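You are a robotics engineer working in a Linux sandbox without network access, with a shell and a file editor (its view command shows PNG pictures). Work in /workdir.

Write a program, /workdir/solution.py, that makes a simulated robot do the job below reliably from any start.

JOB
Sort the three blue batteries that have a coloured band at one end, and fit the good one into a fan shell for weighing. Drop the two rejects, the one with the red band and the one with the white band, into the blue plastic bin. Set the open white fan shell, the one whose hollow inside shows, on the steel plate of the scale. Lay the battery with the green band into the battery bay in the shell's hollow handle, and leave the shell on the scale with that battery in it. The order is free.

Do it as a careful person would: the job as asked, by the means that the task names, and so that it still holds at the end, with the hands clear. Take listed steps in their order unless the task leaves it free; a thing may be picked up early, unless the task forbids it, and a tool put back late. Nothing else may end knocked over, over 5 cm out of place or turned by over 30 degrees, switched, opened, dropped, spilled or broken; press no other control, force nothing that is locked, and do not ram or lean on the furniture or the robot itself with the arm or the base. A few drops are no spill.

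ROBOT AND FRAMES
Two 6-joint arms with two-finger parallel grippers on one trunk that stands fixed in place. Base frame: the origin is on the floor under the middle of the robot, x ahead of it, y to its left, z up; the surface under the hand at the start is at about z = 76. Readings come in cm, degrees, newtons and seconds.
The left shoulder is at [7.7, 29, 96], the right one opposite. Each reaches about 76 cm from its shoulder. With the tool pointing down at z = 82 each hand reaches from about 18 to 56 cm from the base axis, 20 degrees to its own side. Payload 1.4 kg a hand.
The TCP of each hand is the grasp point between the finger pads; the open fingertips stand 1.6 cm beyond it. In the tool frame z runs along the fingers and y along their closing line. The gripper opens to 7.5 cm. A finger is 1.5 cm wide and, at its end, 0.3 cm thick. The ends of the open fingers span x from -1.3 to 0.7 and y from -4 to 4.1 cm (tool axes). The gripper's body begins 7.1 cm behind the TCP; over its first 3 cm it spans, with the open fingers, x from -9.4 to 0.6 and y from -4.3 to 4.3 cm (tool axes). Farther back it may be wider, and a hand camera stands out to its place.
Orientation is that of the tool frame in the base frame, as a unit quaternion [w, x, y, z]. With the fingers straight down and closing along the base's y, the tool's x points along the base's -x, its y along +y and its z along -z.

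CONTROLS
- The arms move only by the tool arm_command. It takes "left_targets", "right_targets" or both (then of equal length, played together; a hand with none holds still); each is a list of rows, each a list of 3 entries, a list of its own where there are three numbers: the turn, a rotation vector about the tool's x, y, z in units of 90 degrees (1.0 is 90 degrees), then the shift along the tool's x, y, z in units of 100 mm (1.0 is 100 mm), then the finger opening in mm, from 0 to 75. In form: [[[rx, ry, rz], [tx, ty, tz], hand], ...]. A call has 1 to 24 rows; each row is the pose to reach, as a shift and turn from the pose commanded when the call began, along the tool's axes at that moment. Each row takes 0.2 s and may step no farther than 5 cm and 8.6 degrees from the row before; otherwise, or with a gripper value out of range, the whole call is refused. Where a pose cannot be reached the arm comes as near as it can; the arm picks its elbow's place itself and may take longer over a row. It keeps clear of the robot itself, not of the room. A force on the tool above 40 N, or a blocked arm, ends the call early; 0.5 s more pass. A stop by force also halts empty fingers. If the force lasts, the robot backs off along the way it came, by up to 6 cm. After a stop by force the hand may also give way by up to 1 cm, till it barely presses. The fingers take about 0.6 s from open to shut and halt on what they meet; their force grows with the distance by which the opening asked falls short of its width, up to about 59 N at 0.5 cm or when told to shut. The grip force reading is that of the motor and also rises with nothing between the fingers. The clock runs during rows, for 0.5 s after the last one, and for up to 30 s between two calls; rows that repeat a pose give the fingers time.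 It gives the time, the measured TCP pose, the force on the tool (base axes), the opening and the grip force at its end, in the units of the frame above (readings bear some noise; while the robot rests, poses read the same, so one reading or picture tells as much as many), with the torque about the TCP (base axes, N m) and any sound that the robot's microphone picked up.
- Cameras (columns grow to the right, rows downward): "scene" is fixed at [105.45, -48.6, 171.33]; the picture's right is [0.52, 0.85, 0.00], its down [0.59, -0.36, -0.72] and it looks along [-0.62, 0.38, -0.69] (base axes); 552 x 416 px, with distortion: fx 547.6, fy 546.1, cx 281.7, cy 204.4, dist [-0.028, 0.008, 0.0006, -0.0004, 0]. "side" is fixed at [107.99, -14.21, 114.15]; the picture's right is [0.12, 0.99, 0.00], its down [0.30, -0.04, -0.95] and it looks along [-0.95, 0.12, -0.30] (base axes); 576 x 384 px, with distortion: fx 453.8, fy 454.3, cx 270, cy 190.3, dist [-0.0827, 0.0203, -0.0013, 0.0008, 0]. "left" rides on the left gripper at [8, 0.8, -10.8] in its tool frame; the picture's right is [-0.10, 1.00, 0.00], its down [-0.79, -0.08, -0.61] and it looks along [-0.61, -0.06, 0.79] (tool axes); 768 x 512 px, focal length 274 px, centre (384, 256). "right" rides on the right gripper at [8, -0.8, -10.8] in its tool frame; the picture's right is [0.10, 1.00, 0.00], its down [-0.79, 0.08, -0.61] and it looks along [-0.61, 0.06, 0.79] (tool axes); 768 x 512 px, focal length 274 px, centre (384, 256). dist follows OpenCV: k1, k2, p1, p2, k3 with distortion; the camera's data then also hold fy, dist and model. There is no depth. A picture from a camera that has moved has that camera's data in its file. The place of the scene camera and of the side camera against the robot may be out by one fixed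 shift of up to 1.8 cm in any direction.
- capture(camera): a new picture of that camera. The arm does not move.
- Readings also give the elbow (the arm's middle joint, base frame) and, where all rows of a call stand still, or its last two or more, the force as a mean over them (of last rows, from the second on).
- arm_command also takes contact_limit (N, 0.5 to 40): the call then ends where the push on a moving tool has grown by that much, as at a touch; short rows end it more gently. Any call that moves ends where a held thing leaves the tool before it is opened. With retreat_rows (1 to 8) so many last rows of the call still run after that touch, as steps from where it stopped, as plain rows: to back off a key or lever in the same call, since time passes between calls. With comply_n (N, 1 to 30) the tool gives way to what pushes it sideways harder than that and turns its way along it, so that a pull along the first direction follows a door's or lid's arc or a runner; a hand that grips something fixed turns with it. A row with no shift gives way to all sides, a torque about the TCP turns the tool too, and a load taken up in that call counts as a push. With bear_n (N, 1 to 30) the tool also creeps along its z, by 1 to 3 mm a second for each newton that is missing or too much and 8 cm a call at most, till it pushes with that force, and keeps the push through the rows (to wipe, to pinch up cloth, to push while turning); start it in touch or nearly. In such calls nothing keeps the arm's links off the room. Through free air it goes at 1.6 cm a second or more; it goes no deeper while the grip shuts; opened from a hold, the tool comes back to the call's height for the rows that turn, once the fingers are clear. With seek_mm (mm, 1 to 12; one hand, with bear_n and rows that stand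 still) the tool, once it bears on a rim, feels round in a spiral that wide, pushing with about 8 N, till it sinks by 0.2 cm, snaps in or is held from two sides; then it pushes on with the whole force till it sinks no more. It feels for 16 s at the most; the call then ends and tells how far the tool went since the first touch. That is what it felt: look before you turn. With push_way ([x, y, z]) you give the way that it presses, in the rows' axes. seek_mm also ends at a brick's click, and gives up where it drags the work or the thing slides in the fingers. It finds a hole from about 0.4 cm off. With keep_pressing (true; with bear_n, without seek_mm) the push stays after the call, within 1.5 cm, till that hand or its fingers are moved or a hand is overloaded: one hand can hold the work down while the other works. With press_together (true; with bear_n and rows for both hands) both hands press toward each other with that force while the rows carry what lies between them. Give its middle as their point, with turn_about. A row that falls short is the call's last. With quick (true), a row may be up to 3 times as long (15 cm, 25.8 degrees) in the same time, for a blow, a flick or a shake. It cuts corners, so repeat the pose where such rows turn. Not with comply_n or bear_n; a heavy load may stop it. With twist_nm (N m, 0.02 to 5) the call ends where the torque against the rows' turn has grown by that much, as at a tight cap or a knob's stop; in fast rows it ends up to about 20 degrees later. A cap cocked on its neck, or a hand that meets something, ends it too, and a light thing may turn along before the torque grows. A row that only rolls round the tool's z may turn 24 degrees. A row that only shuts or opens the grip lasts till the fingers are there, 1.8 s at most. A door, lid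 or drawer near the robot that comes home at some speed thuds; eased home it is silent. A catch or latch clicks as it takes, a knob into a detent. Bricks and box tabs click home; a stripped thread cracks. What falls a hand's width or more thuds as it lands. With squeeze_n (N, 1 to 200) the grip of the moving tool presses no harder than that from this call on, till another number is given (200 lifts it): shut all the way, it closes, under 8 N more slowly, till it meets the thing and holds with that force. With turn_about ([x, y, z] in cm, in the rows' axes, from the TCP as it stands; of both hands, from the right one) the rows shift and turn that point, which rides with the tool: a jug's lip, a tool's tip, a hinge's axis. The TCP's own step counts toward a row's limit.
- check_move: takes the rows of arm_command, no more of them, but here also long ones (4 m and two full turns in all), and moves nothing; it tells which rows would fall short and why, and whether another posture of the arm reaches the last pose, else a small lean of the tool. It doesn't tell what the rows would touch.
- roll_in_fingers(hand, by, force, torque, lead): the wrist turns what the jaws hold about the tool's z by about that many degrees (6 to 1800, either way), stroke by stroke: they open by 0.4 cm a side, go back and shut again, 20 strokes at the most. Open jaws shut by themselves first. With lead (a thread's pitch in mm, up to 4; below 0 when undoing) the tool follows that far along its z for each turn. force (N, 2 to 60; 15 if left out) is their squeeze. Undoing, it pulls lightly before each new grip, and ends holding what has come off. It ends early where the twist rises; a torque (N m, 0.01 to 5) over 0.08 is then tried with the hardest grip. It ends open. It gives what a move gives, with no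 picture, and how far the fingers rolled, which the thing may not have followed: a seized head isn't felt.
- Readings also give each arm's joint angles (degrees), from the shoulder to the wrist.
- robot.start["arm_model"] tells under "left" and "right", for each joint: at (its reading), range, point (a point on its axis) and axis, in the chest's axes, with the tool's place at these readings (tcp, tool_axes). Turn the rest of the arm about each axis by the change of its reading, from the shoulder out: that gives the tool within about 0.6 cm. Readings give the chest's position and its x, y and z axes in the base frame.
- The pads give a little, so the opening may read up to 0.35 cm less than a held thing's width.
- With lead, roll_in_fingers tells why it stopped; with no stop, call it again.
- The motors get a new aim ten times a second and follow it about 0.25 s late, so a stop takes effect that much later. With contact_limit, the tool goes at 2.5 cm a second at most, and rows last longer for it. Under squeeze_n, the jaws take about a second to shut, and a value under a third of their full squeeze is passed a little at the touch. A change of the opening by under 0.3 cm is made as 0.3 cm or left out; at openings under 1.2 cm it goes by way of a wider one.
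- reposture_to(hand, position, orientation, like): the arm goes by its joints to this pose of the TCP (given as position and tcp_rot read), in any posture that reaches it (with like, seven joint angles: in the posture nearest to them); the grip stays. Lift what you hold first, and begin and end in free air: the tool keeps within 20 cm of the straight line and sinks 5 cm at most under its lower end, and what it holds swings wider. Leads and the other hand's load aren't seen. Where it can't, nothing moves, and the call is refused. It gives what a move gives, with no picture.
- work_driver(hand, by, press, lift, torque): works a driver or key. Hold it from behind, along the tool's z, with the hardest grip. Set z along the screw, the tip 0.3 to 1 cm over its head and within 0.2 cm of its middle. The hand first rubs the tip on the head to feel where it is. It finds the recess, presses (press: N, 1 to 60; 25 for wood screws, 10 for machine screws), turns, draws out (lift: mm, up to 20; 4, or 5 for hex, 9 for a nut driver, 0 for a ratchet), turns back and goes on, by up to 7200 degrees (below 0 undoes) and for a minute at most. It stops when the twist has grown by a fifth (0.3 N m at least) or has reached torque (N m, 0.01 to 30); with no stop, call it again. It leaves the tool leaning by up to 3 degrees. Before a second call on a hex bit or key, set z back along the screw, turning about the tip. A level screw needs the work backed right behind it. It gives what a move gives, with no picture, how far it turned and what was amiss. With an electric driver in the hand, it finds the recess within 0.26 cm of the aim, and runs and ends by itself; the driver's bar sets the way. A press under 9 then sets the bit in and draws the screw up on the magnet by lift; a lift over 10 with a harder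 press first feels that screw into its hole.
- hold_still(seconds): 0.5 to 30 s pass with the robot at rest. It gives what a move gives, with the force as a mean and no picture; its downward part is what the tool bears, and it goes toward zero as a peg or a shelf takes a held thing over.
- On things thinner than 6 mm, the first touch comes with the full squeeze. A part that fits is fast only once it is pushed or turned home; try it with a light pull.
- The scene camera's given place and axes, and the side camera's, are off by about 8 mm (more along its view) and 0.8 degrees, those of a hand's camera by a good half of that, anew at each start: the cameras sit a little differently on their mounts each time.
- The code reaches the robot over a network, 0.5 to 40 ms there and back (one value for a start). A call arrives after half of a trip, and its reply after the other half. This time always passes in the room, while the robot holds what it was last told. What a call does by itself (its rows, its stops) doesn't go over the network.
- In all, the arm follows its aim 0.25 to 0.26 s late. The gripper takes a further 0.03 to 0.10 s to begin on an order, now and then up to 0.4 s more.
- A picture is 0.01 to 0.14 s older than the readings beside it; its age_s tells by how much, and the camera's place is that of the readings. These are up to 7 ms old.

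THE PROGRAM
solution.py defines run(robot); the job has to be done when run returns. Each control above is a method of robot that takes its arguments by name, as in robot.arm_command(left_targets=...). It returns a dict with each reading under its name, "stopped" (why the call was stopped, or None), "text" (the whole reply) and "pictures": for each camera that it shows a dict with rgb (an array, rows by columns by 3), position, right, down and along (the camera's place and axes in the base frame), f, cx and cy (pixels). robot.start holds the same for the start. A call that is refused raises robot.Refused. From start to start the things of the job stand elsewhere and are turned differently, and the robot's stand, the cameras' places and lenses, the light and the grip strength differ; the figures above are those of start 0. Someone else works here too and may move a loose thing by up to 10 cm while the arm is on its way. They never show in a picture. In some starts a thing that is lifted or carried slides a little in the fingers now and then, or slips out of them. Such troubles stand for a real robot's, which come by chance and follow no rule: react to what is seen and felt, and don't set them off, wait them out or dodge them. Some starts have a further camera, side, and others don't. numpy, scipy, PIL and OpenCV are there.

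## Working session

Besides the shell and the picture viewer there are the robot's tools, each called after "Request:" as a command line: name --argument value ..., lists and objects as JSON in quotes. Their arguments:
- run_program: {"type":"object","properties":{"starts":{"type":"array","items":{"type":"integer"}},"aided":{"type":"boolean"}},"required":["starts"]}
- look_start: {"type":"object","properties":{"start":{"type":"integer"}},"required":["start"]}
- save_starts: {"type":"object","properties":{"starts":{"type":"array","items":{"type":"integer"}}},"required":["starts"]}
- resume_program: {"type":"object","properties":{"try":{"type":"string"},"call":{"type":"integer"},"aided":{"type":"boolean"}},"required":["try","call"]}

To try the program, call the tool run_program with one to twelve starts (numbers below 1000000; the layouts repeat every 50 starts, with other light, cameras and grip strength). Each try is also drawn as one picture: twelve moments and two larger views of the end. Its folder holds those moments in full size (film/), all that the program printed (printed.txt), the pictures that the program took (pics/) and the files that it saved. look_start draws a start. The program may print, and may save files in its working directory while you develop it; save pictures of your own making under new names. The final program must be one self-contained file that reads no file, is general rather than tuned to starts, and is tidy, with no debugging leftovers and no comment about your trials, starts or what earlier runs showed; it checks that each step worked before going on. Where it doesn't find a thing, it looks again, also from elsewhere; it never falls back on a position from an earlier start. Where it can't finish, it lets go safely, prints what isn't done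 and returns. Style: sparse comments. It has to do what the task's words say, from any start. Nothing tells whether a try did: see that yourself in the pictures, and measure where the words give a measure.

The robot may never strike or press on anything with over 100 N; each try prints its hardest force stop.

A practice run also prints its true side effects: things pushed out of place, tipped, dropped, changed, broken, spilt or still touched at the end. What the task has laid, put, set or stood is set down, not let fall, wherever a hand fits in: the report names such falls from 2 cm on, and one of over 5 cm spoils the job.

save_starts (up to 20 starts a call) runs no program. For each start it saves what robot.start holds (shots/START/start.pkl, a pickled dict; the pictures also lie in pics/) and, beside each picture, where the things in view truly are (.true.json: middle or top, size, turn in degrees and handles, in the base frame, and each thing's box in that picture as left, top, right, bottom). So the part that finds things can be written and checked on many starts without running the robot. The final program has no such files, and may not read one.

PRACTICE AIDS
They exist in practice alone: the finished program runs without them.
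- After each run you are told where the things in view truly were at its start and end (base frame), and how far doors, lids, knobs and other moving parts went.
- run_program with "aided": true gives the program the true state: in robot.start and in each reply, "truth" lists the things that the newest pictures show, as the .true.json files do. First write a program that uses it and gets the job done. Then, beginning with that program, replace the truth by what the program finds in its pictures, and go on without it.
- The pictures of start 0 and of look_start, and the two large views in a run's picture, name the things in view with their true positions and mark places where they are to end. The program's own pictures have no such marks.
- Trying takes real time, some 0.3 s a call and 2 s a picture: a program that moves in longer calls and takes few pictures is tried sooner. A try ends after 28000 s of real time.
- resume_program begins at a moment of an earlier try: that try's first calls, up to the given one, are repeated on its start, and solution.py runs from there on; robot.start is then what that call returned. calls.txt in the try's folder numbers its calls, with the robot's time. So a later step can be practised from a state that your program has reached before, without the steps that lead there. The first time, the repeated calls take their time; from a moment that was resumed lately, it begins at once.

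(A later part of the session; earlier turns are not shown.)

View /workdir/runs/029_start211/film.png

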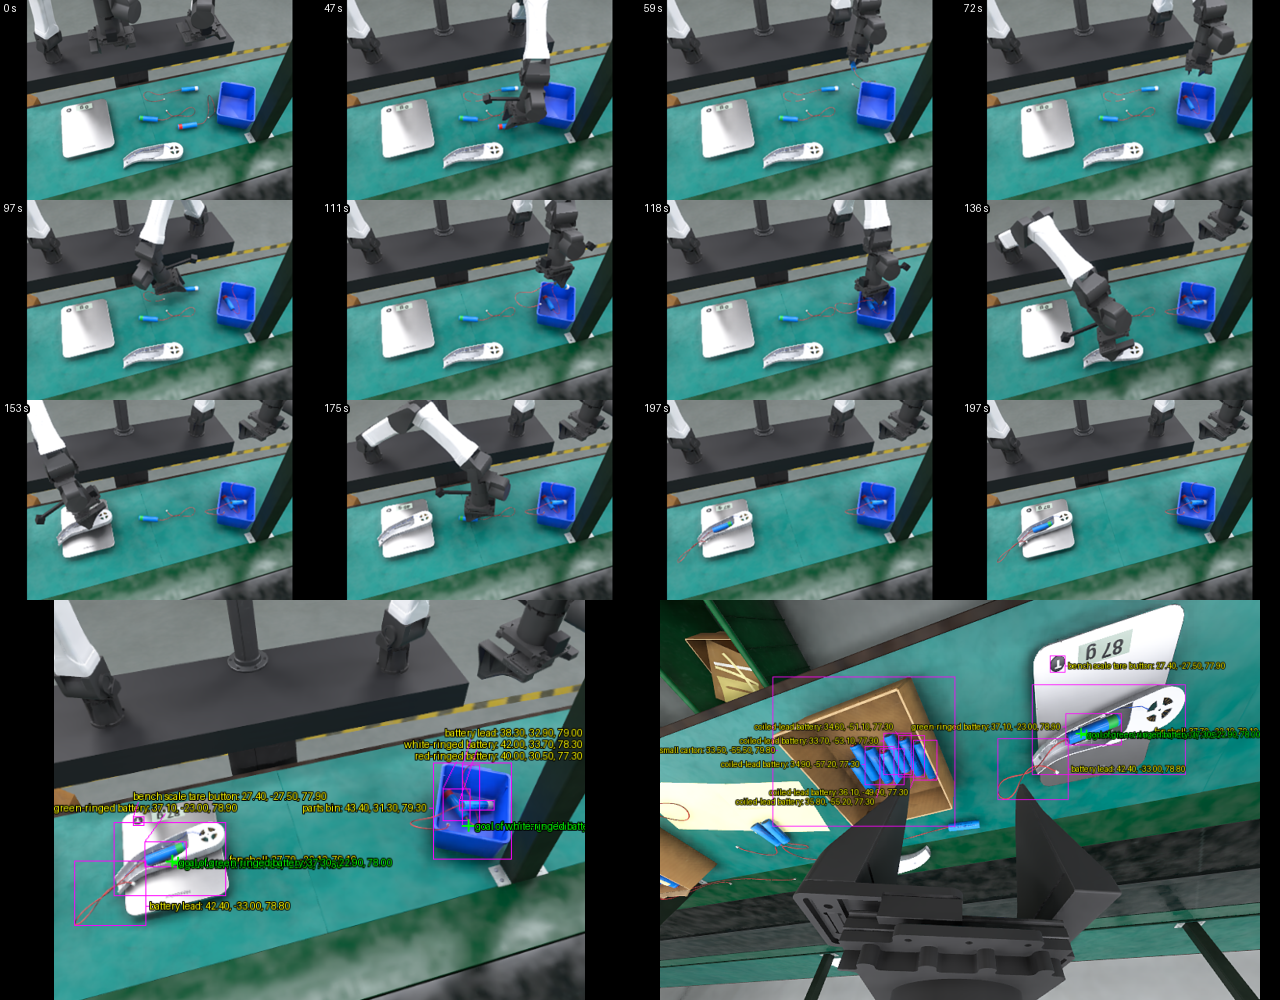

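Request:
run_program --starts '[200,209,215,217,225,229,230,233,235,236,237,239]' --aided false

```text
start 200: the program ran to its end; ended at 206 s after 131 calls; force stops 0; side effects: none; picture: runs/030_start200/film.png
truly, at the start (base frame, cm): red-ringed battery middle [26.7, 11.9, 76.9], turned -147.0 degrees; parts bin middle [46.2, 17.7, 79.3], turned 7.0 degrees; white-ringed battery middle [30.8, -7.1, 76.9], turned -138.0 degrees; fan shell middle [51.5, -4.1, 77.3], turned -116.0 degrees; bench scale pan top [37.8, -27.0, 77.8], turned -90.0 degrees; green-ringed battery middle [38.8, -6.2, 76.9], turned -160.0 degrees; battery bay top [52.3, -3.8, 76.2], turned -116.0 degrees; battery lead middle [28.4, -10.1, 77.0]; red-ringed battery plug middle [20.8, 4.9, 76.8], turned 58.0 degrees; battery lead middle [22.2, -16.6, 76.2]; battery lead middle [16.8, 4.6, 75.3]; bench scale middle [36.0, -27.0, 76.9], turned -90.0 degrees; bench scale tare button middle [27.4, -32.5, 77.9], slid to -0.0 (shut 0.0, open 0.2); fan wheel middle [49.0, -10.6, 77.2], turned to -0.0 degrees (shut 0.0, open 360.0)
truly, at the end (base frame, cm): red-ringed battery middle [47.5, 16.9, 77.3], turned 75.0 degrees; parts bin middle [46.2, 17.7, 79.3], turned 7.0 degrees; white-ringed battery middle [43.7, 17.3, 77.3], turned -103.0 degrees; fan shell middle [37.4, -27.1, 79.1], turned 100.0 degrees; bench scale pan top [37.8, -27.0, 77.8], turned -90.0 degrees; green-ringed battery middle [37.1, -27.8, 78.9], turned -80.0 degrees; battery bay top [37.0, -27.9, 78.0], turned 100.0 degrees; battery lead middle [37.6, -38.0, 78.2]; bench scale tare button middle [27.4, -32.5, 77.9], slid to -0.0 (shut 0.0, open 0.2); coiled-lead battery middle [36.1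, -54.0, 77.3], turned 0.0 degrees; bench scale middle [36.0, -27.0, 76.9], turned -90.0 degrees; coiled-lead battery middle [34.6, -56.1, 77.3], turned 180.0 degrees; coiled-lead battery middle [33.7, -58.1, 77.3], turned 0.0 degrees; small carton middle [33.5, -60.5, 79.8], turned -88.0 degrees; fan wheel middle [35.6, -20.4, 79.0], turned to -0.4 degrees (shut 0.0, open 360.0); coiled-lead battery middle [35.8, -60.2, 77.3], turned 180.0 degrees
truly, parts that move: bench scale tare button slides from 0 (shut) to 2 (open) mm: -0 at the start, -0 to -0 on the way, -0 at the end; fan wheel turns from 0 (shut) to 360 (open) degrees: -0 at the start, -0.4 to -0 on the way, -0.4 at the end
setback: a lead lies across the white-banded battery

start 209: the program ran to its end; ended at 166 s after 128 calls; force stops 0; side effects: none; picture: runs/030_start209/film.png
truly, at the start (base frame, cm): red-ringed battery middle [40.6, -1.5, 76.9], turned -34.0 degrees; parts bin middle [47.9, 24.6, 79.3], turned -51.0 degrees; white-ringed battery middle [32.7, 15.4, 76.9], turned 167.0 degrees; fan shell middle [63.8, -0.7, 77.3], turned 82.0 degrees; bench scale pan top [47.8, -22.0, 77.8], turned -90.0 degrees; green-ringed battery middle [51.8, -0.6, 76.9], turned 80.0 degrees; battery bay top [63.2, -1.4, 76.2], turned 82.0 degrees; bench scale tare button middle [37.4, -27.5, 77.9], slid to -0.0 (shut 0.0, open 0.2); bench scale middle [46.0, -22.0, 76.9], turned -90.0 degrees; battery lead middle [21.3, 17.3, 71.7]; white-ringed battery plug middle [22.4, 13.4, 70.4], turned -13.0 degrees; battery lead middle [51.2, -7.8, 76.2]; battery lead middle [52.5, 10.8, 76.2]; fan wheel middle [64.2, 6.2, 77.2], turned to 0.0 degrees (shut 0.0, open 360.0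)
truly, at the end (base frame, cm): red-ringed battery middle [47.7, 24.9, 77.3], turned 5.0 degrees; parts bin middle [47.9, 24.6, 79.3], turned -50.0 degrees; white-ringed battery middle [47.2, 22.3, 78.3], turned 70.0 degrees; fan shell middle [48.0, -21.9, 79.1], turned 90.0 degrees; bench scale pan top [47.8, -22.0, 77.8], turned -90.0 degrees; green-ringed battery middle [47.6, -22.6, 78.9], turned -87.0 degrees; battery bay top [47.5, -22.6, 78.0], turned 90.0 degrees; bench scale tare button middle [37.4, -27.5, 77.9], slid to -0.0 (shut 0.0, open 0.2); battery lead middle [49.8, 34.0, 82.5]; coiled-lead battery middle [44.6, -51.1, 77.3], turned 180.0 degrees; coiled-lead battery middle [46.1, -49.0, 77.3], turned 0.0 degrees; coiled-lead battery middle [43.7, -53.1, 77.3], turned 0.0 degrees; battery lead middle [49.8, -34.2, 79.0]; small carton middle [43.5, -55.5, 79.8], turned -88.0 degrees; coiled-lead battery middle [45.8, -55.2, 77.3], turned 180.0 degrees; coiled-lead battery middle [44.9, -57.2, 77.3], turned 0.0 degrees
truly, parts that move: bench scale tare button slides from 0 (shut) to 2 (open) mm: -0 at the start, -0 to -0 on the way, -0 at the end; fan wheel turns from 0 (shut) to 360 (open) degrees: 0 at the start, 0 to 4.3 on the way, 4.3 at the end

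start 215: the program ran to its end; ended at 202 s after 126 calls; force stops 0; side effects: none; picture: runs/030_start215/film.png
truly, at the start (base frame, cm): red-ringed battery middle [39.7, 15.3, 76.9], turned 45.0 degrees; parts bin middle [44.5, 32.0, 79.3], turned -158.0 degrees; white-ringed battery middle [22.2, 15.7, 76.9], turned 132.0 degrees; fan shell middle [53.5, -2.3, 77.3], turned 80.0 degrees; bench scale pan top [37.8, -22.0, 77.8], turned -90.0 degrees; green-ringed battery middle [39.7, 4.8, 76.9], turned -150.0 degrees; battery bay top [52.8, -2.9, 76.2], turned 80.0 degrees; battery lead middle [30.5, -2.0, 76.2]; battery lead middle [45.9, 21.6, 80.2]; bench scale middle [36.0, -22.0, 76.9], turned -90.0 degrees; bench scale tare button middle [27.4, -27.5, 77.9], slid to -0.0 (shut 0.0, open 0.2); battery lead middle [13.8, 23.7, 71.7]; fan wheel middle [54.2, 4.6, 77.2], turned to 0.0 degrees (shut 0.0, open 360.0)
truly, at the end (base frame, cm): red-ringed battery middle [45.1, 31.7, 77.3], turned 95.0 degrees; parts bin middle [44.3, 31.8, 79.3], turned -160.0 degrees; white-ringed battery middle [42.2, 31.8, 77.3], turned 93.0 degrees; fan shell middle [37.7, -22.1, 79.1], turned 99.0 degrees; bench scale pan top [37.8, -22.0, 77.8], turned -90.0 degrees; green-ringed battery middle [37.4, -22.8, 78.9], turned -80.0 degrees; battery bay top [37.2, -22.9, 78.0], turned 99.0 degrees; battery lead middle [41.7, 39.3, 84.1]; bench scale tare button middle [27.4, -27.5, 77.9], slid to -0.0 (shut 0.0, open 0.2); battery lead middle [45.2, 40.2, 80.4]; coiled-lead battery middle [36.1, -49.0, 77.3], turned 0.0 degrees; coiled-lead battery middle [34.7, -51.0, 77.3], turned 180.0 degrees; battery lead middle [33.2, -22.7, 80.0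]; coiled-lead battery middle [33.8, -53.1, 77.3], turned 0.0 degrees; small carton middle [33.5, -55.5, 79.8], turned -88.0 degrees; coiled-lead battery middle [35.8, -55.2, 77.3], turned 180.0 degrees
truly, parts that move: bench scale tare button slides from 0 (shut) to 2 (open) mm: -0 at the start, -0 to -0 on the way, -0 at the end; fan wheel turns from 0 (shut) to 360 (open) degrees: 0 at the start, 0 to 0.3 on the way, 0.3 at the end

start 217: the program ran to its end; ended at 186 s after 151 calls; force stops 0; side effects: none; picture: runs/030_start217/film.png
truly, at the start (base frame, cm): red-ringed battery middle [54.6, 7.8, 76.9], turned 62.0 degrees; parts bin middle [44.4, 25.4, 79.3], turned 88.0 degrees; white-ringed battery middle [31.7, 7.2, 76.9], turned -45.0 degrees; fan shell middle [63.6, 1.0, 77.3], turned -100.0 degrees; bench scale pan top [47.8, -22.0, 77.8], turned -90.0 degrees; green-ringed battery middle [43.0, -0.3, 76.9], turned -44.0 degrees; battery bay top [64.3, 1.6, 76.2], turned -100.0 degrees; battery lead middle [29.4, -1.9, 73.2]; bench scale tare button middle [37.4, -27.5, 77.9], slid to -0.0 (shut 0.0, open 0.2); bench scale middle [46.0, -22.0, 76.9], turned -90.0 degrees; battery lead middle [52.1, -7.3, 76.2]; battery lead middle [59.6, 19.1, 76.2]; fan wheel middle [62.9, -5.9, 77.2], turned to -0.0 degrees (shut 0.0, open 360.0)
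truly, at the end (base frame, cm): red-ringed battery middle [44.4, 26.3, 77.3], turned -7.0 degrees; parts bin middle [44.4, 25.4, 79.3], turned 88.0 degrees; white-ringed battery middle [43.0, 24.2, 78.3], turned 27.0 degrees; fan shell middle [48.0, -21.9, 79.1], turned -78.0 degrees; bench scale pan top [47.8, -22.0, 77.8], turned -90.0 degrees; green-ringed battery middle [48.2, -20.7, 78.9], turned 106.0 degrees; battery bay top [48.4, -21.1, 78.0], turned -78.0 degrees; bench scale tare button middle [37.4, -27.5, 77.9], slid to -0.0 (shut 0.0, open 0.2); coiled-lead battery middle [44.6, -51.1, 77.3], turned 180.0 degrees; coiled-lead battery middle [46.1, -49.0, 77.3], turned 0.0 degrees; coiled-lead battery middle [43.7, -53.1, 77.3], turned 0.0 degrees; small carton middle [43.5, -55.5, 79.8], turned -88.0 degrees; coiled-lead battery middle [45.8, -55.2, 77.3], turned 180.0 degrees; fan wheel middle [50.1, -28.6, 79.0], turned to -1.0 degrees (shut 0.0, open 360.0); battery lead middle [52.4, 26.1, 82.6]; coiled-lead battery middle [44.9, -57.2, 77.3], turned 0.0 degrees
truly, parts that move: bench scale tare button slides from 0 (shut) to 2 (open) mm: -0 at the start, -0 to -0 on the way, -0 at the end; fan wheel turns from 0 (shut) to 360 (open) degrees: -0 at the start, -1 to -0 on the way, -1 at the end

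start 225: the program ran to its end; ended at 163 s after 122 calls; force stops 0; side effects: none; picture: runs/030_start225/film.png
truly, at the start (base frame, cm): red-ringed battery middle [32.2, 5.0, 76.9], turned -61.0 degrees; parts bin middle [45.7, 29.4, 79.3], turned -78.0 degrees; white-ringed battery middle [23.3, 8.8, 76.9], turned 169.0 degrees; fan shell middle [51.3, 6.3, 77.3], turned -104.0 degrees; bench scale pan top [37.8, -17.0, 77.8], turned -90.0 degrees; green-ringed battery middle [33.4, -2.8, 76.9], turned -28.0 degrees; battery bay top [52.0, 6.8, 76.2], turned -104.0 degrees; bench scale tare button middle [27.4, -22.5, 77.9], slid to -0.0 (shut 0.0, open 0.2); bench scale middle [36.0, -17.0, 76.9], turned -90.0 degrees; battery lead middle [38.9, -5.4, 76.2]; battery lead middle [44.0, -7.1, 76.2]; battery lead middle [11.8, 10.2, 71.7]; fan wheel middle [50.1, -0.6, 77.2], turned to 0.0 degrees (shut 0.0, open 360.0)
truly, at the end (base frame, cm): red-ringed battery middle [45.9, 27.7, 77.3], turned -14.0 degrees; parts bin middle [45.7, 29.4, 79.3], turned -78.0 degrees; white-ringed battery middle [46.3, 31.1, 77.3], turned 166.0 degrees; fan shell middle [37.9, -17.0, 79.1], turned -81.0 degrees; bench scale pan top [37.8, -17.0, 77.8], turned -90.0 degrees; green-ringed battery middle [38.2, -16.2, 78.9], turned 101.0 degrees; battery bay top [38.3, -16.2, 78.0], turned -81.0 degrees; battery lead middle [36.6, 33.0, 82.8]; coiled-lead battery middle [36.1, -44.0, 77.3], turned 0.0 degrees; coiled-lead battery middle [34.6, -46.1, 77.3], turned 180.0 degrees; coiled-lead battery middle [33.7, -48.1, 77.3], turned 0.0 degrees; small carton middle [33.5, -50.5, 79.8], turned -88.0 degrees; coiled-lead battery middle [35.8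, -50.2, 77.3], turned 180.0 degrees; coiled-lead battery middle [34.9, -52.2, 77.3], turned 0.0 degrees; coiled-lead battery middle [33.4, -54.3, 77.3], turned 180.0 degrees; bench scale tare button middle [27.4, -22.5, 77.9], slid to -0.0 (shut 0.0, open 0.2)
truly, parts that move: bench scale tare button slides from 0 (shut) to 2 (open) mm: -0 at the start, -0 to -0 on the way, -0 at the end; fan wheel turns from 0 (shut) to 360 (open) degrees: 0 at the start, 0 to 0 on the way, 0 at the end

start 229: the program ran to its end; ended at 179 s after 127 calls; force stops 0; side effects: none; picture: runs/030_start229/film.png
truly, at the start (base frame, cm): red-ringed battery middle [33.4, 9.5, 76.9], turned -20.0 degrees; parts bin middle [40.2, 23.9, 79.3], turned -161.0 degrees; white-ringed battery middle [23.3, 4.1, 76.9], turned 134.0 degrees; fan shell middle [50.1, -11.2, 77.3], turned 167.0 degrees; bench scale pan top [37.8, -27.0, 77.8], turned -90.0 degrees; green-ringed battery middle [32.0, -13.4, 76.9], turned -102.0 degrees; battery bay top [50.6, -11.9, 76.2], turned 167.0 degrees; bench scale middle [36.0, -27.0, 76.9], turned -90.0 degrees; fan wheel middle [43.2, -10.2, 77.2], turned to -0.0 degrees (shut 0.0, open 360.0); bench scale tare button middle [27.4, -32.5, 77.9], slid to -0.0 (shut 0.0, open 0.2); battery lead middle [14.7, 11.9, 71.7]; battery lead middle [45.3, 6.1, 76.2]
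truly, at the end (base frame, cm): red-ringed battery middle [39.3, 24.7, 77.3], turned 86.0 degrees; parts bin middle [40.2, 23.9, 79.3], turned -161.0 degrees; white-ringed battery middle [42.8, 24.8, 77.3], turned -92.0 degrees; fan shell middle [38.0, -27.0, 79.1], turned -90.0 degrees; bench scale pan top [37.8, -27.0, 77.8], turned -90.0 degrees; green-ringed battery middle [38.5, -26.5, 78.9], turned 93.0 degrees; battery bay top [38.6, -26.3, 78.0], turned -90.0 degrees; bench scale tare button middle [27.4, -32.5, 77.9], slid to -0.0 (shut 0.0, open 0.2); fan wheel middle [38.5, -33.9, 79.0], turned to -0.3 degrees (shut 0.0, open 360.0); battery lead middle [44.1, 34.1, 81.4]; bench scale middle [36.0, -27.0, 76.9], turned -90.0 degrees; coiled-lead battery middle [36.1, -54.0, 77.3], turned 0.0 degrees; coiled-lead battery middle [34.6, -56.1, 77.3], turned 180.0 degrees; coiled-lead battery middle [33.7, -58.1, 77.3], turned 0.0 degrees; small carton middle [33.5, -60.5, 79.8], turned -88.0 degrees; battery lead middle [43.8, 17.5, 84.0]
truly, parts that move: fan wheel turns from 0 (shut) to 360 (open) degrees: -0 at the start, -0.3 to -0 on the way, -0.3 at the end; bench scale tare button slides from 0 (shut) to 2 (open) mm: -0 at the start, -0 to -0 on the way, -0 at the end

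start 230: the program ran to its end; ended at 184 s after 140 calls; force stops 0; side effects: none; picture: runs/030_start230/film.png
truly, at the start (base frame, cm): red-ringed battery middle [33.6, 6.9, 76.9], turned 65.0 degrees; parts bin middle [49.3, 19.7, 79.3], turned -25.0 degrees; white-ringed battery middle [25.4, -1.0, 76.9], turned 115.0 degrees; fan shell middle [50.4, -4.2, 77.3], turned 173.0 degrees; bench scale pan top [37.8, -22.0, 77.8], turned -90.0 degrees; green-ringed battery middle [36.8, -8.1, 76.9], turned -64.0 degrees; battery bay top [51.0, -4.8, 76.2], turned 173.0 degrees; bench scale middle [36.0, -22.0, 76.9], turned -90.0 degrees; battery lead middle [18.9, 10.2, 75.4]; bench scale tare button middle [27.4, -27.5, 77.9], slid to -0.0 (shut 0.0, open 0.2); battery lead middle [43.0, -17.8, 76.2]; fan wheel middle [43.4, -3.9, 77.2], turned to 0.0 degrees (shut 0.0, open 360.0); white-ringed battery plug middle [17.6, 7.5, 73.1], turned -48.0 degrees; battery lead middle [38.1, 18.4, 76.2]
truly, at the end (base frame, cm): red-ringed battery middle [49.5, 18.6, 77.3], turned 62.0 degrees; parts bin middle [49.2, 19.6, 79.3], turned -25.0 degrees; white-ringed battery middle [47.4, 20.0, 77.3], turned 70.0 degrees; fan shell middle [37.9, -20.6, 79.1], turned -64.0 degrees; bench scale pan top [37.5, -21.4, 77.8], turned -86.0 degrees; green-ringed battery middle [37.8, -19.9, 78.9], turned 116.0 degrees; battery bay top [38.0, -19.8, 78.0], turned -64.0 degrees; bench scale tare button middle [27.4, -27.6, 77.9], slid to -0.0 (shut 0.0, open 0.2); coiled-lead battery middle [36.1, -49.0, 77.3], turned 0.0 degrees; coiled-lead battery middle [34.6, -51.1, 77.3], turned 180.0 degrees; coiled-lead battery middle [33.7, -53.1,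 77.3], turned 0.0 degrees; small carton middle [33.5, -55.5, 79.8], turned -88.0 degrees; fan wheel middle [41.4, -26.7, 79.0], turned to -0.2 degrees (shut 0.0, open 360.0); coiled-lead battery middle [35.8, -55.2, 77.3], turned 180.0 degrees; battery lead middle [49.2, 27.5, 83.8]; coiled-lead battery middle [34.9, -57.2, 77.3], turned 0.0 degrees
truly, parts that move: bench scale tare button slides from 0 (shut) to 2 (open) mm: -0 at the start, -0 to -0 on the way, -0 at the end; fan wheel turns from 0 (shut) to 360 (open) degrees: 0 at the start, -0.3 to 0 on the way, -0.2 at the end
the lead is caught under the scale

start 233: the program ran to its end; ended at 230 s after 138 calls; force stops 0; side effects: none; picture: runs/030_start233/film.png
truly, at the start (base frame, cm): red-ringed battery middle [44.7, 20.2, 76.9], turned 54.0 degrees; parts bin middle [42.0, 33.4, 79.3], turned -93.0 degrees; white-ringed battery middle [27.9, 19.7, 76.9], turned 142.0 degrees; fan shell middle [54.4, 8.0, 77.3], turned -96.0 degrees; bench scale pan top [37.8, -22.0, 77.8], turned -90.0 degrees; green-ringed battery middle [30.8, -6.2, 76.9], turned 33.0 degrees; battery bay top [55.0, 8.6, 76.2], turned -96.0 degrees; bench scale middle [36.0, -22.0, 76.9], turned -90.0 degrees; coiled-lead battery middle [36.1, -49.0, 77.3], turned 0.0 degrees; coiled-lead battery middle [34.7, -51.0, 77.3], turned 180.0 degrees; battery middle [53.5, -47.0, 76.9], turned -96.0 degrees; coiled-lead battery middle [33.8, -53.1, 77.3], turned 0.0 degrees; coiled-lead battery middle [35.8, -55.2, 77.3], turned 180.0 degrees; small carton middle [33.5, -55.5, 79.8], turned -88.0 degrees; coiled-lead battery middle [35.0, -57.2, 77.3], turned 0.0 degrees; battery lead middle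 [39.7, 1.0, 76.2]
truly, at the end (base frame, cm): red-ringed battery middle [41.6, 31.0, 77.5], turned -34.0 degrees; parts bin middle [42.0, 33.4, 79.3], turned -94.0 degrees; white-ringed battery middle [42.3, 33.1, 77.4], turned -40.0 degrees; fan shell middle [38.1, -22.0, 79.1], turned -90.0 degrees; bench scale pan top [37.8, -22.0, 77.8], turned -90.0 degrees; green-ringed battery middle [38.5, -21.1, 78.9], turned 92.0 degrees; battery bay top [38.7, -21.3, 78.0], turned -90.0 degrees; red-ringed battery plug middle [34.1, 22.0, 85.2], turned -55.0 degrees; battery lead middle [38.6, 29.1, 79.6]; coiled-lead battery middle [36.1, -49.0, 77.3], turned 0.0 degrees; bench scale tare button middle [27.4, -27.5, 77.9], slid to -0.0 (shut 0.0, open 0.2); coiled-lead battery middle [34.7, -51.0, 77.3], turned 180.0 degrees; fan wheel middle [38.6, -29.0, 79.0], turned to 0.2 degrees (shut 0.0, open 360.0); coiled-lead battery middle [33.8, -53.1, 77.3], turned 0.0 degrees; small carton middle [33.5, -55.5, 79.8], turned -88.0 degrees; coiled-lead battery middle [35.8, -55.2, 77.3], turned 180.0 degrees
truly, parts that move: fan wheel turns from 0 (shut) to 360 (open) degrees: 0 at the start, 0 to 0.2 on the way, 0.2 at the end; bench scale tare button slides from 0 (shut) to 2 (open) mm: -0 at the start, -0 to -0 on the way, -0 at the end
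setback: the fan shell is not where it was

start 235: the program ran to its end; ended at 181 s after 126 calls; force stops 0; side effects: none; picture: runs/030_start235/film.png
truly, at the start (base frame, cm): red-ringed battery middle [37.8, 5.1, 76.9], turned -110.0 degrees; parts bin middle [49.9, 22.6, 79.3], turned 156.0 degrees; white-ringed battery middle [28.6, 15.5, 76.9], turned -77.0 degrees; fan shell middle [54.5, -4.2, 77.3], turned 152.0 degrees; bench scale pan top [42.8, -22.0, 77.8], turned -90.0 degrees; green-ringed battery middle [33.5, 5.3, 76.9], turned -92.0 degrees; battery bay top [54.8, -5.0, 76.2], turned 152.0 degrees; battery lead middle [34.4, -6.8, 76.3]; battery lead middle [34.4, -6.1, 76.3]; battery lead middle [32.8, 3.3, 76.2]; bench scale tare button middle [32.4, -27.5, 77.9], slid to -0.0 (shut 0.0, open 0.2); bench scale middle [41.0, -22.0, 76.9], turned -90.0 degrees; fan wheel middle [48.1, -1.5, 77.2], turned to 0.0 degrees (shut 0.0, open 360.0)
truly, at the end (base frame, cm): red-ringed battery middle [50.0, 24.6, 77.3], turned 45.0 degrees; parts bin middle [49.9, 22.6, 79.3], turned 156.0 degrees; white-ringed battery middle [50.8, 22.8, 77.3], turned 45.0 degrees; fan shell middle [43.3, -21.9, 79.1], turned -89.0 degrees; bench scale pan top [42.8, -22.0, 77.8], turned -90.0 degrees; green-ringed battery middle [43.7, -21.0, 78.9], turned 91.0 degrees; battery bay top [43.8, -21.2, 78.0], turned -89.0 degrees; bench scale tare button middle [32.4, -27.5, 77.9], slid to -0.0 (shut 0.0, open 0.2); coiled-lead battery middle [41.1, -49.0, 77.3], turned 0.0 degrees; coiled-lead battery middle [39.6, -51.1, 77.3], turned 180.0 degrees; fan wheel middle [43.9, -28.8, 79.0], turned to -0.1 degrees (shut 0.0, open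 360.0); coiled-lead battery middle [38.7, -53.1, 77.3], turned 0.0 degrees; small carton middle [38.5, -55.5, 79.8], turned -88.0 degrees; coiled-lead battery middle [40.8, -55.2, 77.3], turned 180.0 degrees; coiled-lead battery middle [39.9, -57.2, 77.3], turned 0.0 degrees; bench scale middle [41.0, -22.0, 76.9], turned -90.0 degrees
truly, parts that move: bench scale tare button slides from 0 (shut) to 2 (open) mm: -0 at the start, -0 to -0 on the way, -0 at the end; fan wheel turns from 0 (shut) to 360 (open) degrees: 0 at the start, -0.1 to 0 on the way, -0.1 at the end

start 236: the program ran to its end; ended at 175 s after 137 calls; force stops 0; side effects: none; picture: runs/030_start236/film.png
truly, at the start (base frame, cm): red-ringed battery middle [37.2, 21.7, 76.9], turned 163.0 degrees; parts bin middle [51.5, 14.4, 79.3], turned 178.0 degrees; white-ringed battery middle [26.0, -4.6, 76.9], turned 158.0 degrees; fan shell middle [47.5, -6.6, 77.3], turned -115.0 degrees; bench scale pan top [37.8, -27.0, 77.8], turned -90.0 degrees; green-ringed battery middle [35.6, -6.3, 76.9], turned -87.0 degrees; battery bay top [48.3, -6.1, 76.2], turned -115.0 degrees; battery lead middle [37.4, -17.6, 76.2]; bench scale middle [36.0, -27.0, 76.9], turned -90.0 degrees; bench scale tare button middle [27.4, -32.5, 77.9], slid to -0.0 (shut 0.0, open 0.2); fan wheel middle [45.1, -13.1, 77.2], turned to 0.0 degrees (shut 0.0, open 360.0); battery lead middle [25.2, 24.5, 76.2]; red-ringed battery plug middle [28.1, 21.5, 76.2], turned 7.0 degrees; battery lead middle [14.4, -0.8, 72.8]
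truly, at the end (base frame, cm): red-ringed battery middle [51.5, 14.6, 77.3], turned 119.0 degrees; parts bin middle [51.5, 14.4, 79.3], turned 178.0 degrees; white-ringed battery middle [49.1, 13.3, 77.3], turned -77.0 degrees; fan shell middle [38.1, -27.0, 79.1], turned -80.0 degrees; bench scale pan top [37.8, -27.0, 77.8], turned -90.0 degrees; green-ringed battery middle [38.5, -26.2, 78.9], turned 104.0 degrees; battery bay top [38.5, -26.2, 78.0], turned -80.0 degrees; bench scale tare button middle [27.4, -32.5, 77.9], slid to -0.0 (shut 0.0, open 0.2); fan wheel middle [39.8, -33.8, 79.0], turned to -0.1 degrees (shut 0.0, open 360.0); bench scale middle [36.0, -27.0, 76.9], turned -90.0 degrees; coiled-lead battery middle [36.1, -54.0, 77.3], turned 0.0 degrees; coiled-lead battery middle [34.6, -56.1, 77.3], turned 180.0 degrees; coiled-lead battery middle [33.7, -58.1, 77.3], turned 0.0 degrees; battery lead middle [44.9, 22.5, 81.2]; small carton middle [33.5, -60.5, 79.8], turned -88.0 degrees; coiled-lead battery middle [35.8, -60.2, 77.3], turned 180.0 degrees
truly, parts that move: bench scale tare button slides from 0 (shut) to 2 (open) mm: -0 at the start, -0 to -0 on the way, -0 at the end; fan wheel turns from 0 (shut) to 360 (open) degrees: 0 at the start, -0.1 to 0 on the way, -0.1 at the end

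start 237: the program ran to its end; ended at 205 s after 137 calls; force stops 0; side effects: none; picture: runs/030_start237/film.png
truly, at the start (base frame, cm): red-ringed battery middle [32.8, 9.0, 76.9], turned 132.0 degrees; parts bin middle [43.8, 24.5, 79.3], turned -150.0 degrees; white-ringed battery middle [23.6, -0.9, 76.9], turned 113.0 degrees; fan shell middle [49.6, -0.4, 77.3], turned 148.0 degrees; bench scale pan top [37.8, -27.0, 77.8], turned -90.0 degrees; green-ringed battery middle [25.8, -14.1, 76.9], turned -39.0 degrees; battery bay top [49.9, -1.2, 76.2], turned 148.0 degrees; red-ringed battery plug middle [25.0, 13.6, 76.2], turned -25.0 degrees; battery lead middle [35.4, -20.3, 76.2]; battery lead middle [24.0, 17.7, 76.2]; bench scale middle [36.0, -27.0, 76.9], turned -90.0 degrees; battery lead middle [17.6, 10.4, 74.6]; bench scale tare button middle [27.4, -32.5, 77.9], slid to -0.0 (shut 0.0, open 0.2); fan wheel middle [43.4, 2.9, 77.2], turned to 0.0 degrees (shut 0.0, open 360.0); white-ringed battery plug middle [15.9, 7.5, 72.8], turned -54.0 degrees
truly, at the end (base frame, cm): red-ringed battery middle [43.2, 22.8, 77.3], turned 80.0 degrees; parts bin middle [43.8, 24.5, 79.3], turned -150.0 degrees; white-ringed battery middle [42.0, 27.9, 78.6], turned 69.0 degrees; fan shell middle [38.2, -27.3, 79.1], turned -81.0 degrees; bench scale pan top [37.8, -27.0, 77.8], turned -90.0 degrees; green-ringed battery middle [38.8, -26.2, 78.9], turned 101.0 degrees; battery bay top [38.6, -26.5, 78.0], turned -81.0 degrees; battery lead middle [44.7, 38.0, 85.5]; bench scale tare button middle [27.4, -32.5, 77.9], slid to -0.0 (shut 0.0, open 0.2); fan wheel middle [39.8, -34.1, 79.0], turned to -0.1 degrees (shut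 0.0, open 360.0); battery lead middle [44.5, 34.4, 80.2]; bench scale middle [36.0, -27.0, 76.9], turned -90.0 degrees; coiled-lead battery middle [36.1, -54.0, 77.3], turned 0.0 degrees; coiled-lead battery middle [34.6, -56.1, 77.3], turned 180.0 degrees; battery lead middle [32.8, -18.2, 80.3]; coiled-lead battery middle [33.7, -58.1, 77.3], turned 0.0 degrees
truly, parts that move: bench scale tare button slides from 0 (shut) to 2 (open) mm: -0 at the start, -0 to -0 on the way, -0 at the end; fan wheel turns from 0 (shut) to 360 (open) degrees: 0 at the start, -0.1 to 0 on the way, -0.1 at the end

start 239: the program ran to its end; ended at 153 s after 112 calls; force stops 0; side effects: none; picture: runs/030_start239/film.png
truly, at the start (base frame, cm): red-ringed battery middle [44.9, 3.8, 76.9], turned 57.0 degrees; parts bin middle [48.2, 26.3, 79.3], turned -108.0 degrees; white-ringed battery middle [31.1, 11.2, 76.9], turned -91.0 degrees; fan shell middle [60.9, -0.8, 77.3], turned -58.0 degrees; bench scale pan top [47.8, -22.0, 77.8], turned -90.0 degrees; green-ringed battery middle [40.4, -5.3, 76.9], turned -159.0 degrees; battery bay top [61.0, 0.1, 76.2], turned -58.0 degrees; battery lead middle [30.3, -10.6, 76.1]; battery lead middle [32.1, -1.6, 76.2]; bench scale tare button middle [37.4, -27.5, 77.9], slid to -0.0 (shut 0.0, open 0.2); bench scale middle [46.0, -22.0, 76.9], turned -90.0 degrees; battery lead middle [49.4, 14.6, 77.3]; fan wheel middle [65.1, -6.4, 77.2], turned to 0.0 degrees (shut 0.0, open 360.0)
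truly, at the end (base frame, cm): red-ringed battery middle [48.6, 25.5, 77.3], turned 17.0 degrees; parts bin middle [48.2, 26.3, 79.3], turned -108.0 degrees; white-ringed battery middle [46.9, 28.6, 77.3], turned -12.0 degrees; fan shell middle [47.9, -22.2, 79.1], turned -80.0 degrees; bench scale pan top [47.8, -22.0, 77.8], turned -90.0 degrees; green-ringed battery middle [48.1, -21.6, 78.9], turned 100.0 degrees; battery bay top [48.4, -21.4, 78.0], turned -80.0 degrees; bench scale tare button middle [37.4, -27.5, 77.9], slid to -0.0 (shut 0.0, open 0.2); coiled-lead battery middle [44.6, -51.1, 77.3], turned 180.0 degrees; coiled-lead battery middle [46.1, -49.0, 77.3], turned 0.0 degrees; coiled-lead battery middle [43.7, -53.1, 77.3], turned 0.0 degrees; small carton middle [43.5, -55.5, 79.8], turned -88.0 degrees; fan wheel middle [49.6, -29.0, 79.0], turned to -1.0 degrees (shut 0.0, open 360.0); coiled-lead battery middle [45.8, -55.2, 77.3], turned 180.0 degrees; coiled-lead battery middle [44.9, -57.2, 77.3], turned 0.0 degrees; coiled-lead battery middle [43.4, -59.3, 77.3], turned 180.0 degrees
truly, parts that move: bench scale tare button slides from 0 (shut) to 2 (open) mm: -0 at the start, -0 to -0 on the way, -0 at the end; fan wheel turns from 0 (shut) to 360 (open) degrees: 0 at the start, -1 to 0 on the way, -1 at the end
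```

View /workdir/runs/030_start233/film.png

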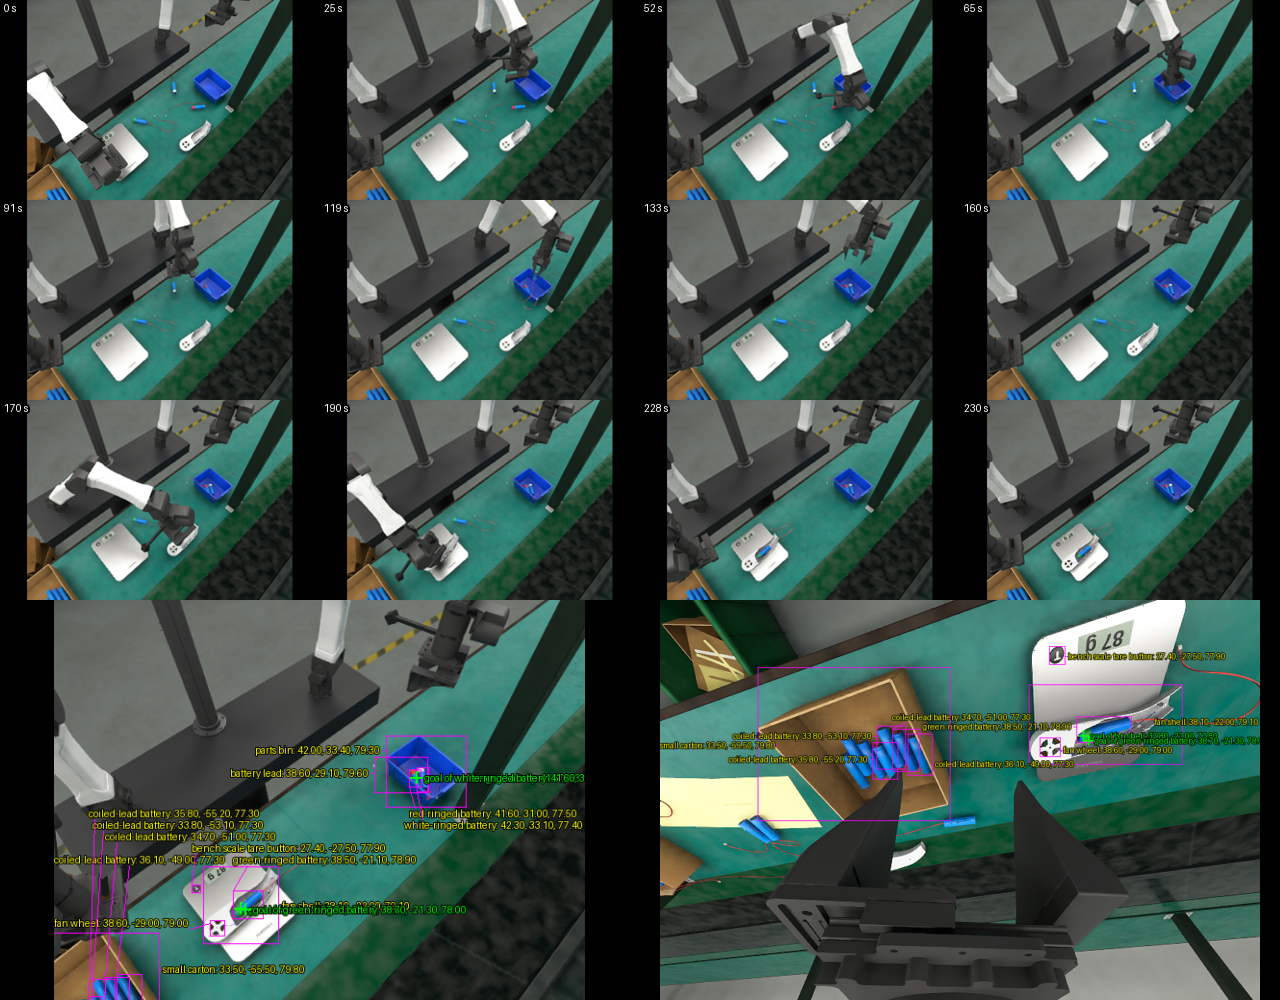

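View /workdir/runs/030_start230/film.png

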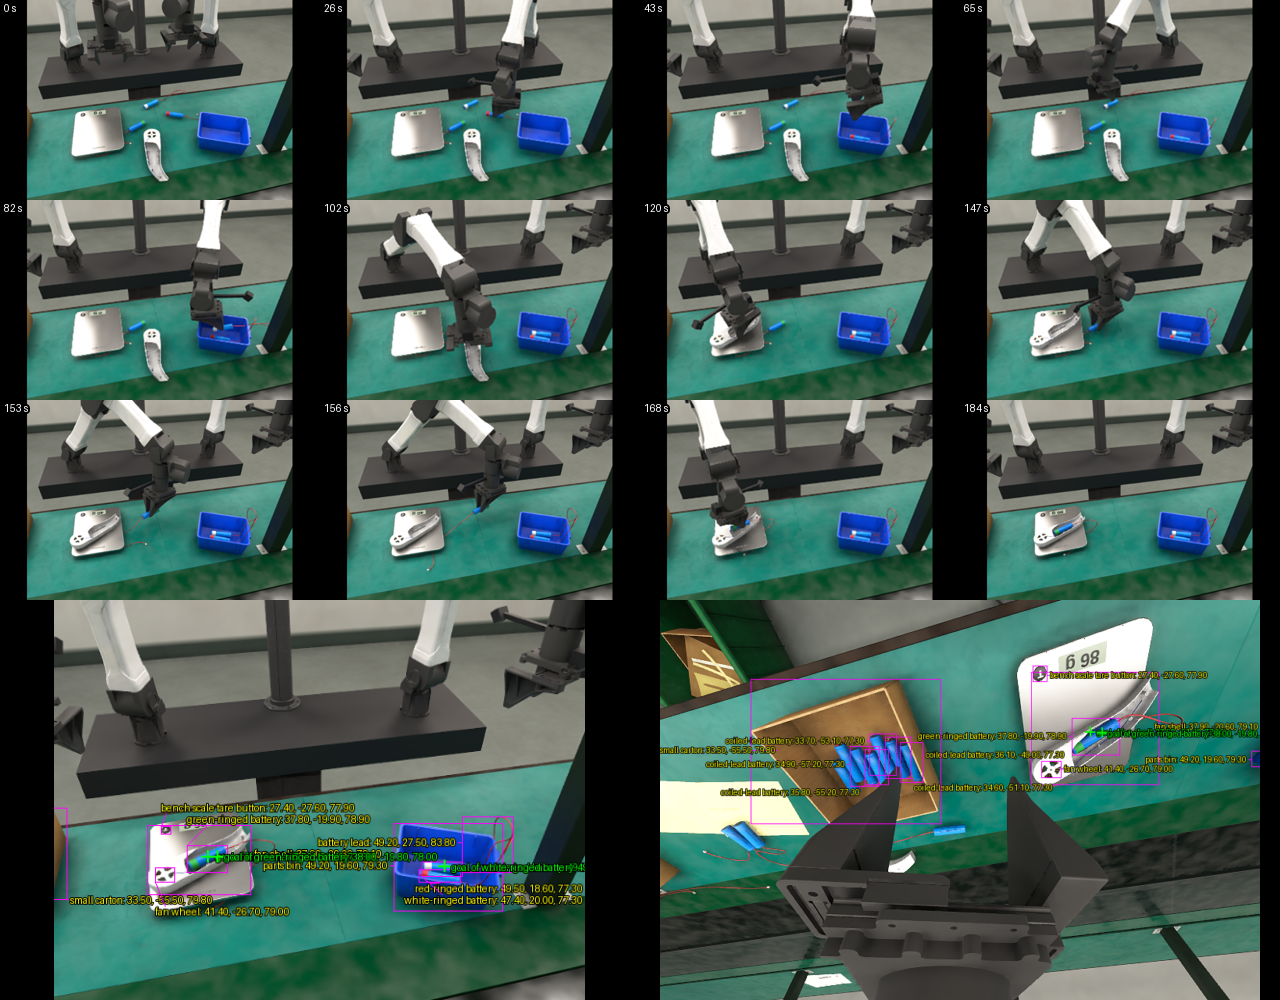

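```bash
cd /workdir; cut -c1-160 runs/030_start233/calls.txt | sed -n 60,110p; ls runs/030_start233/pics | tr '\n' ' '; cat dev/mont.py
```

```text
60 125.8 s arm_command
61 126.7 s arm_command
62 128.2 s arm_command
63 130.3 s arm_command
64 131.6 s arm_command
65 132.8 s arm_command
66 132.8 s capture
67 137.8 s arm_command
68 142.5 s arm_command
69 142.5 s capture
70 145.8 s arm_command
71 145.8 s capture
72 148.0 s arm_command
73 148.0 s capture
74 150.1 s hold_still
75 151.4 s arm_command
76 152.7 s arm_command
77 154.2 s arm_command
78 159.6 s arm_command
79 160.5 s arm_command
80 160.5 s capture
81 160.6 s capture
82 160.6 s capture
83 160.7 s capture
84 169.6 s arm_command
85 169.7 s capture
86 173.0 s arm_command
87 173.0 s capture
88 174.2 s arm_command
89 175.1 s arm_command
90 175.2 s capture
91 176.1 s arm_command
92 177.1 s arm_command
93 177.1 s capture
94 179.7 s arm_command
95 180.8 s arm_command
96 181.9 s arm_command
97 181.9 s capture
98 185.3 s arm_command
99 185.3 s capture
100 186.3 s arm_command
101 187.2 s arm_command
102 188.1 s arm_command
103 189.1 s arm_command
104 190.0 s arm_command
105 190.9 s arm_command
106 191.8 s arm_command
107 193.1 s arm_command
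108 194.8 s arm_command
109 196.0 s arm_command
110 196.0 s capture
000_left.json 000_left.png 000_right.json 000_right.png 000_scene.json 000_scene.png 000_side.json 000_side.png 006_left.json 006_left.png 009_left.json 009_left.png 012_left.json 012_left.png 015_left.json 015_left.png 019_left.json 019_left.png 022_left.json 022_left.png 027_left.json 027_left.png 030_left.json 030_left.png 046_left.json 046_left.png 049_left.json 049_left.png 052_left.json 052_left.png 055_left.json 055_left.png 057_left.json 057_left.png 061_left.json 061_left.png 065_left.json 065_left.png 080_left.json 080_left.png 084_right.json 084_right.png 086_right.json 086_right.png 088_right.json 088_right.png 097_scene.json 097_scene.png 098_side.json 098_side.png 099_left.json 099_left.png 100_right.json 100_right.png 103_right.json 103_right.png 105_right.json 105_right.png 108_right.json 108_right.png 111_right.json 111_right.png 116_right.json 116_right.png 118_right.json 118_right.png 130_right.json 130_right.png 133_right.json 133_right.png 135_right.json 135_right.png 137_right.json 137_right.png 141_right.json 141_right.png 144_right.json 144_right.png 147_right.json 147_right.png 150_right.json 150_right.png 154_right.json 154_right.png 158_scene.json 158_scene.png 159_side.json 159_side.png 160_left.json 160_left.png 161_right.json 161_right.png import cv2,sys,numpy as np
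# mont.py out ncol scale x0,y0,x1,y1|all files...
out=sys.argv[1]; nc=int(sys.argv[2]); sc=float(sys.argv[3]); crop=sys.argv[4]
ims=[]
for f in sys.argv[5:]:
    im=cv2.imread(f)
    if crop!='all':
        x0,y0,x1,y1=map(int,crop.split(',')); im=im[y0:y1,x0:x1]
    im=cv2.resize(im,None,fx=sc,fy=sc,interpolation=cv2.INTER_CUBIC if sc>1 else cv2.INTER_AREA)
    if ims: im=cv2.resize(im,ims[0].shape[1::-1])
    cv2.putText(im,f.replace('runs/','').replace('pics/','').replace('.png','')[-28:],(5,14),0,0.45,(0,255,255),1)
    ims.append(im)
while len(ims)%nc: ims.append(ims[0]*0)
cv2.imwrite(out,np.vstack([np.hstack(ims[i:i+nc]) for i in range(0,len(ims),nc)]))
```

```bash
cd /workdir; P=runs/030_start233/pics; python3 dev/mont.py /tmp/m233.png 2 0.8 all $P/084_right.png $P/086_right.png $P/088_right.png $P/103_right.png
```

```text
(no output)
```

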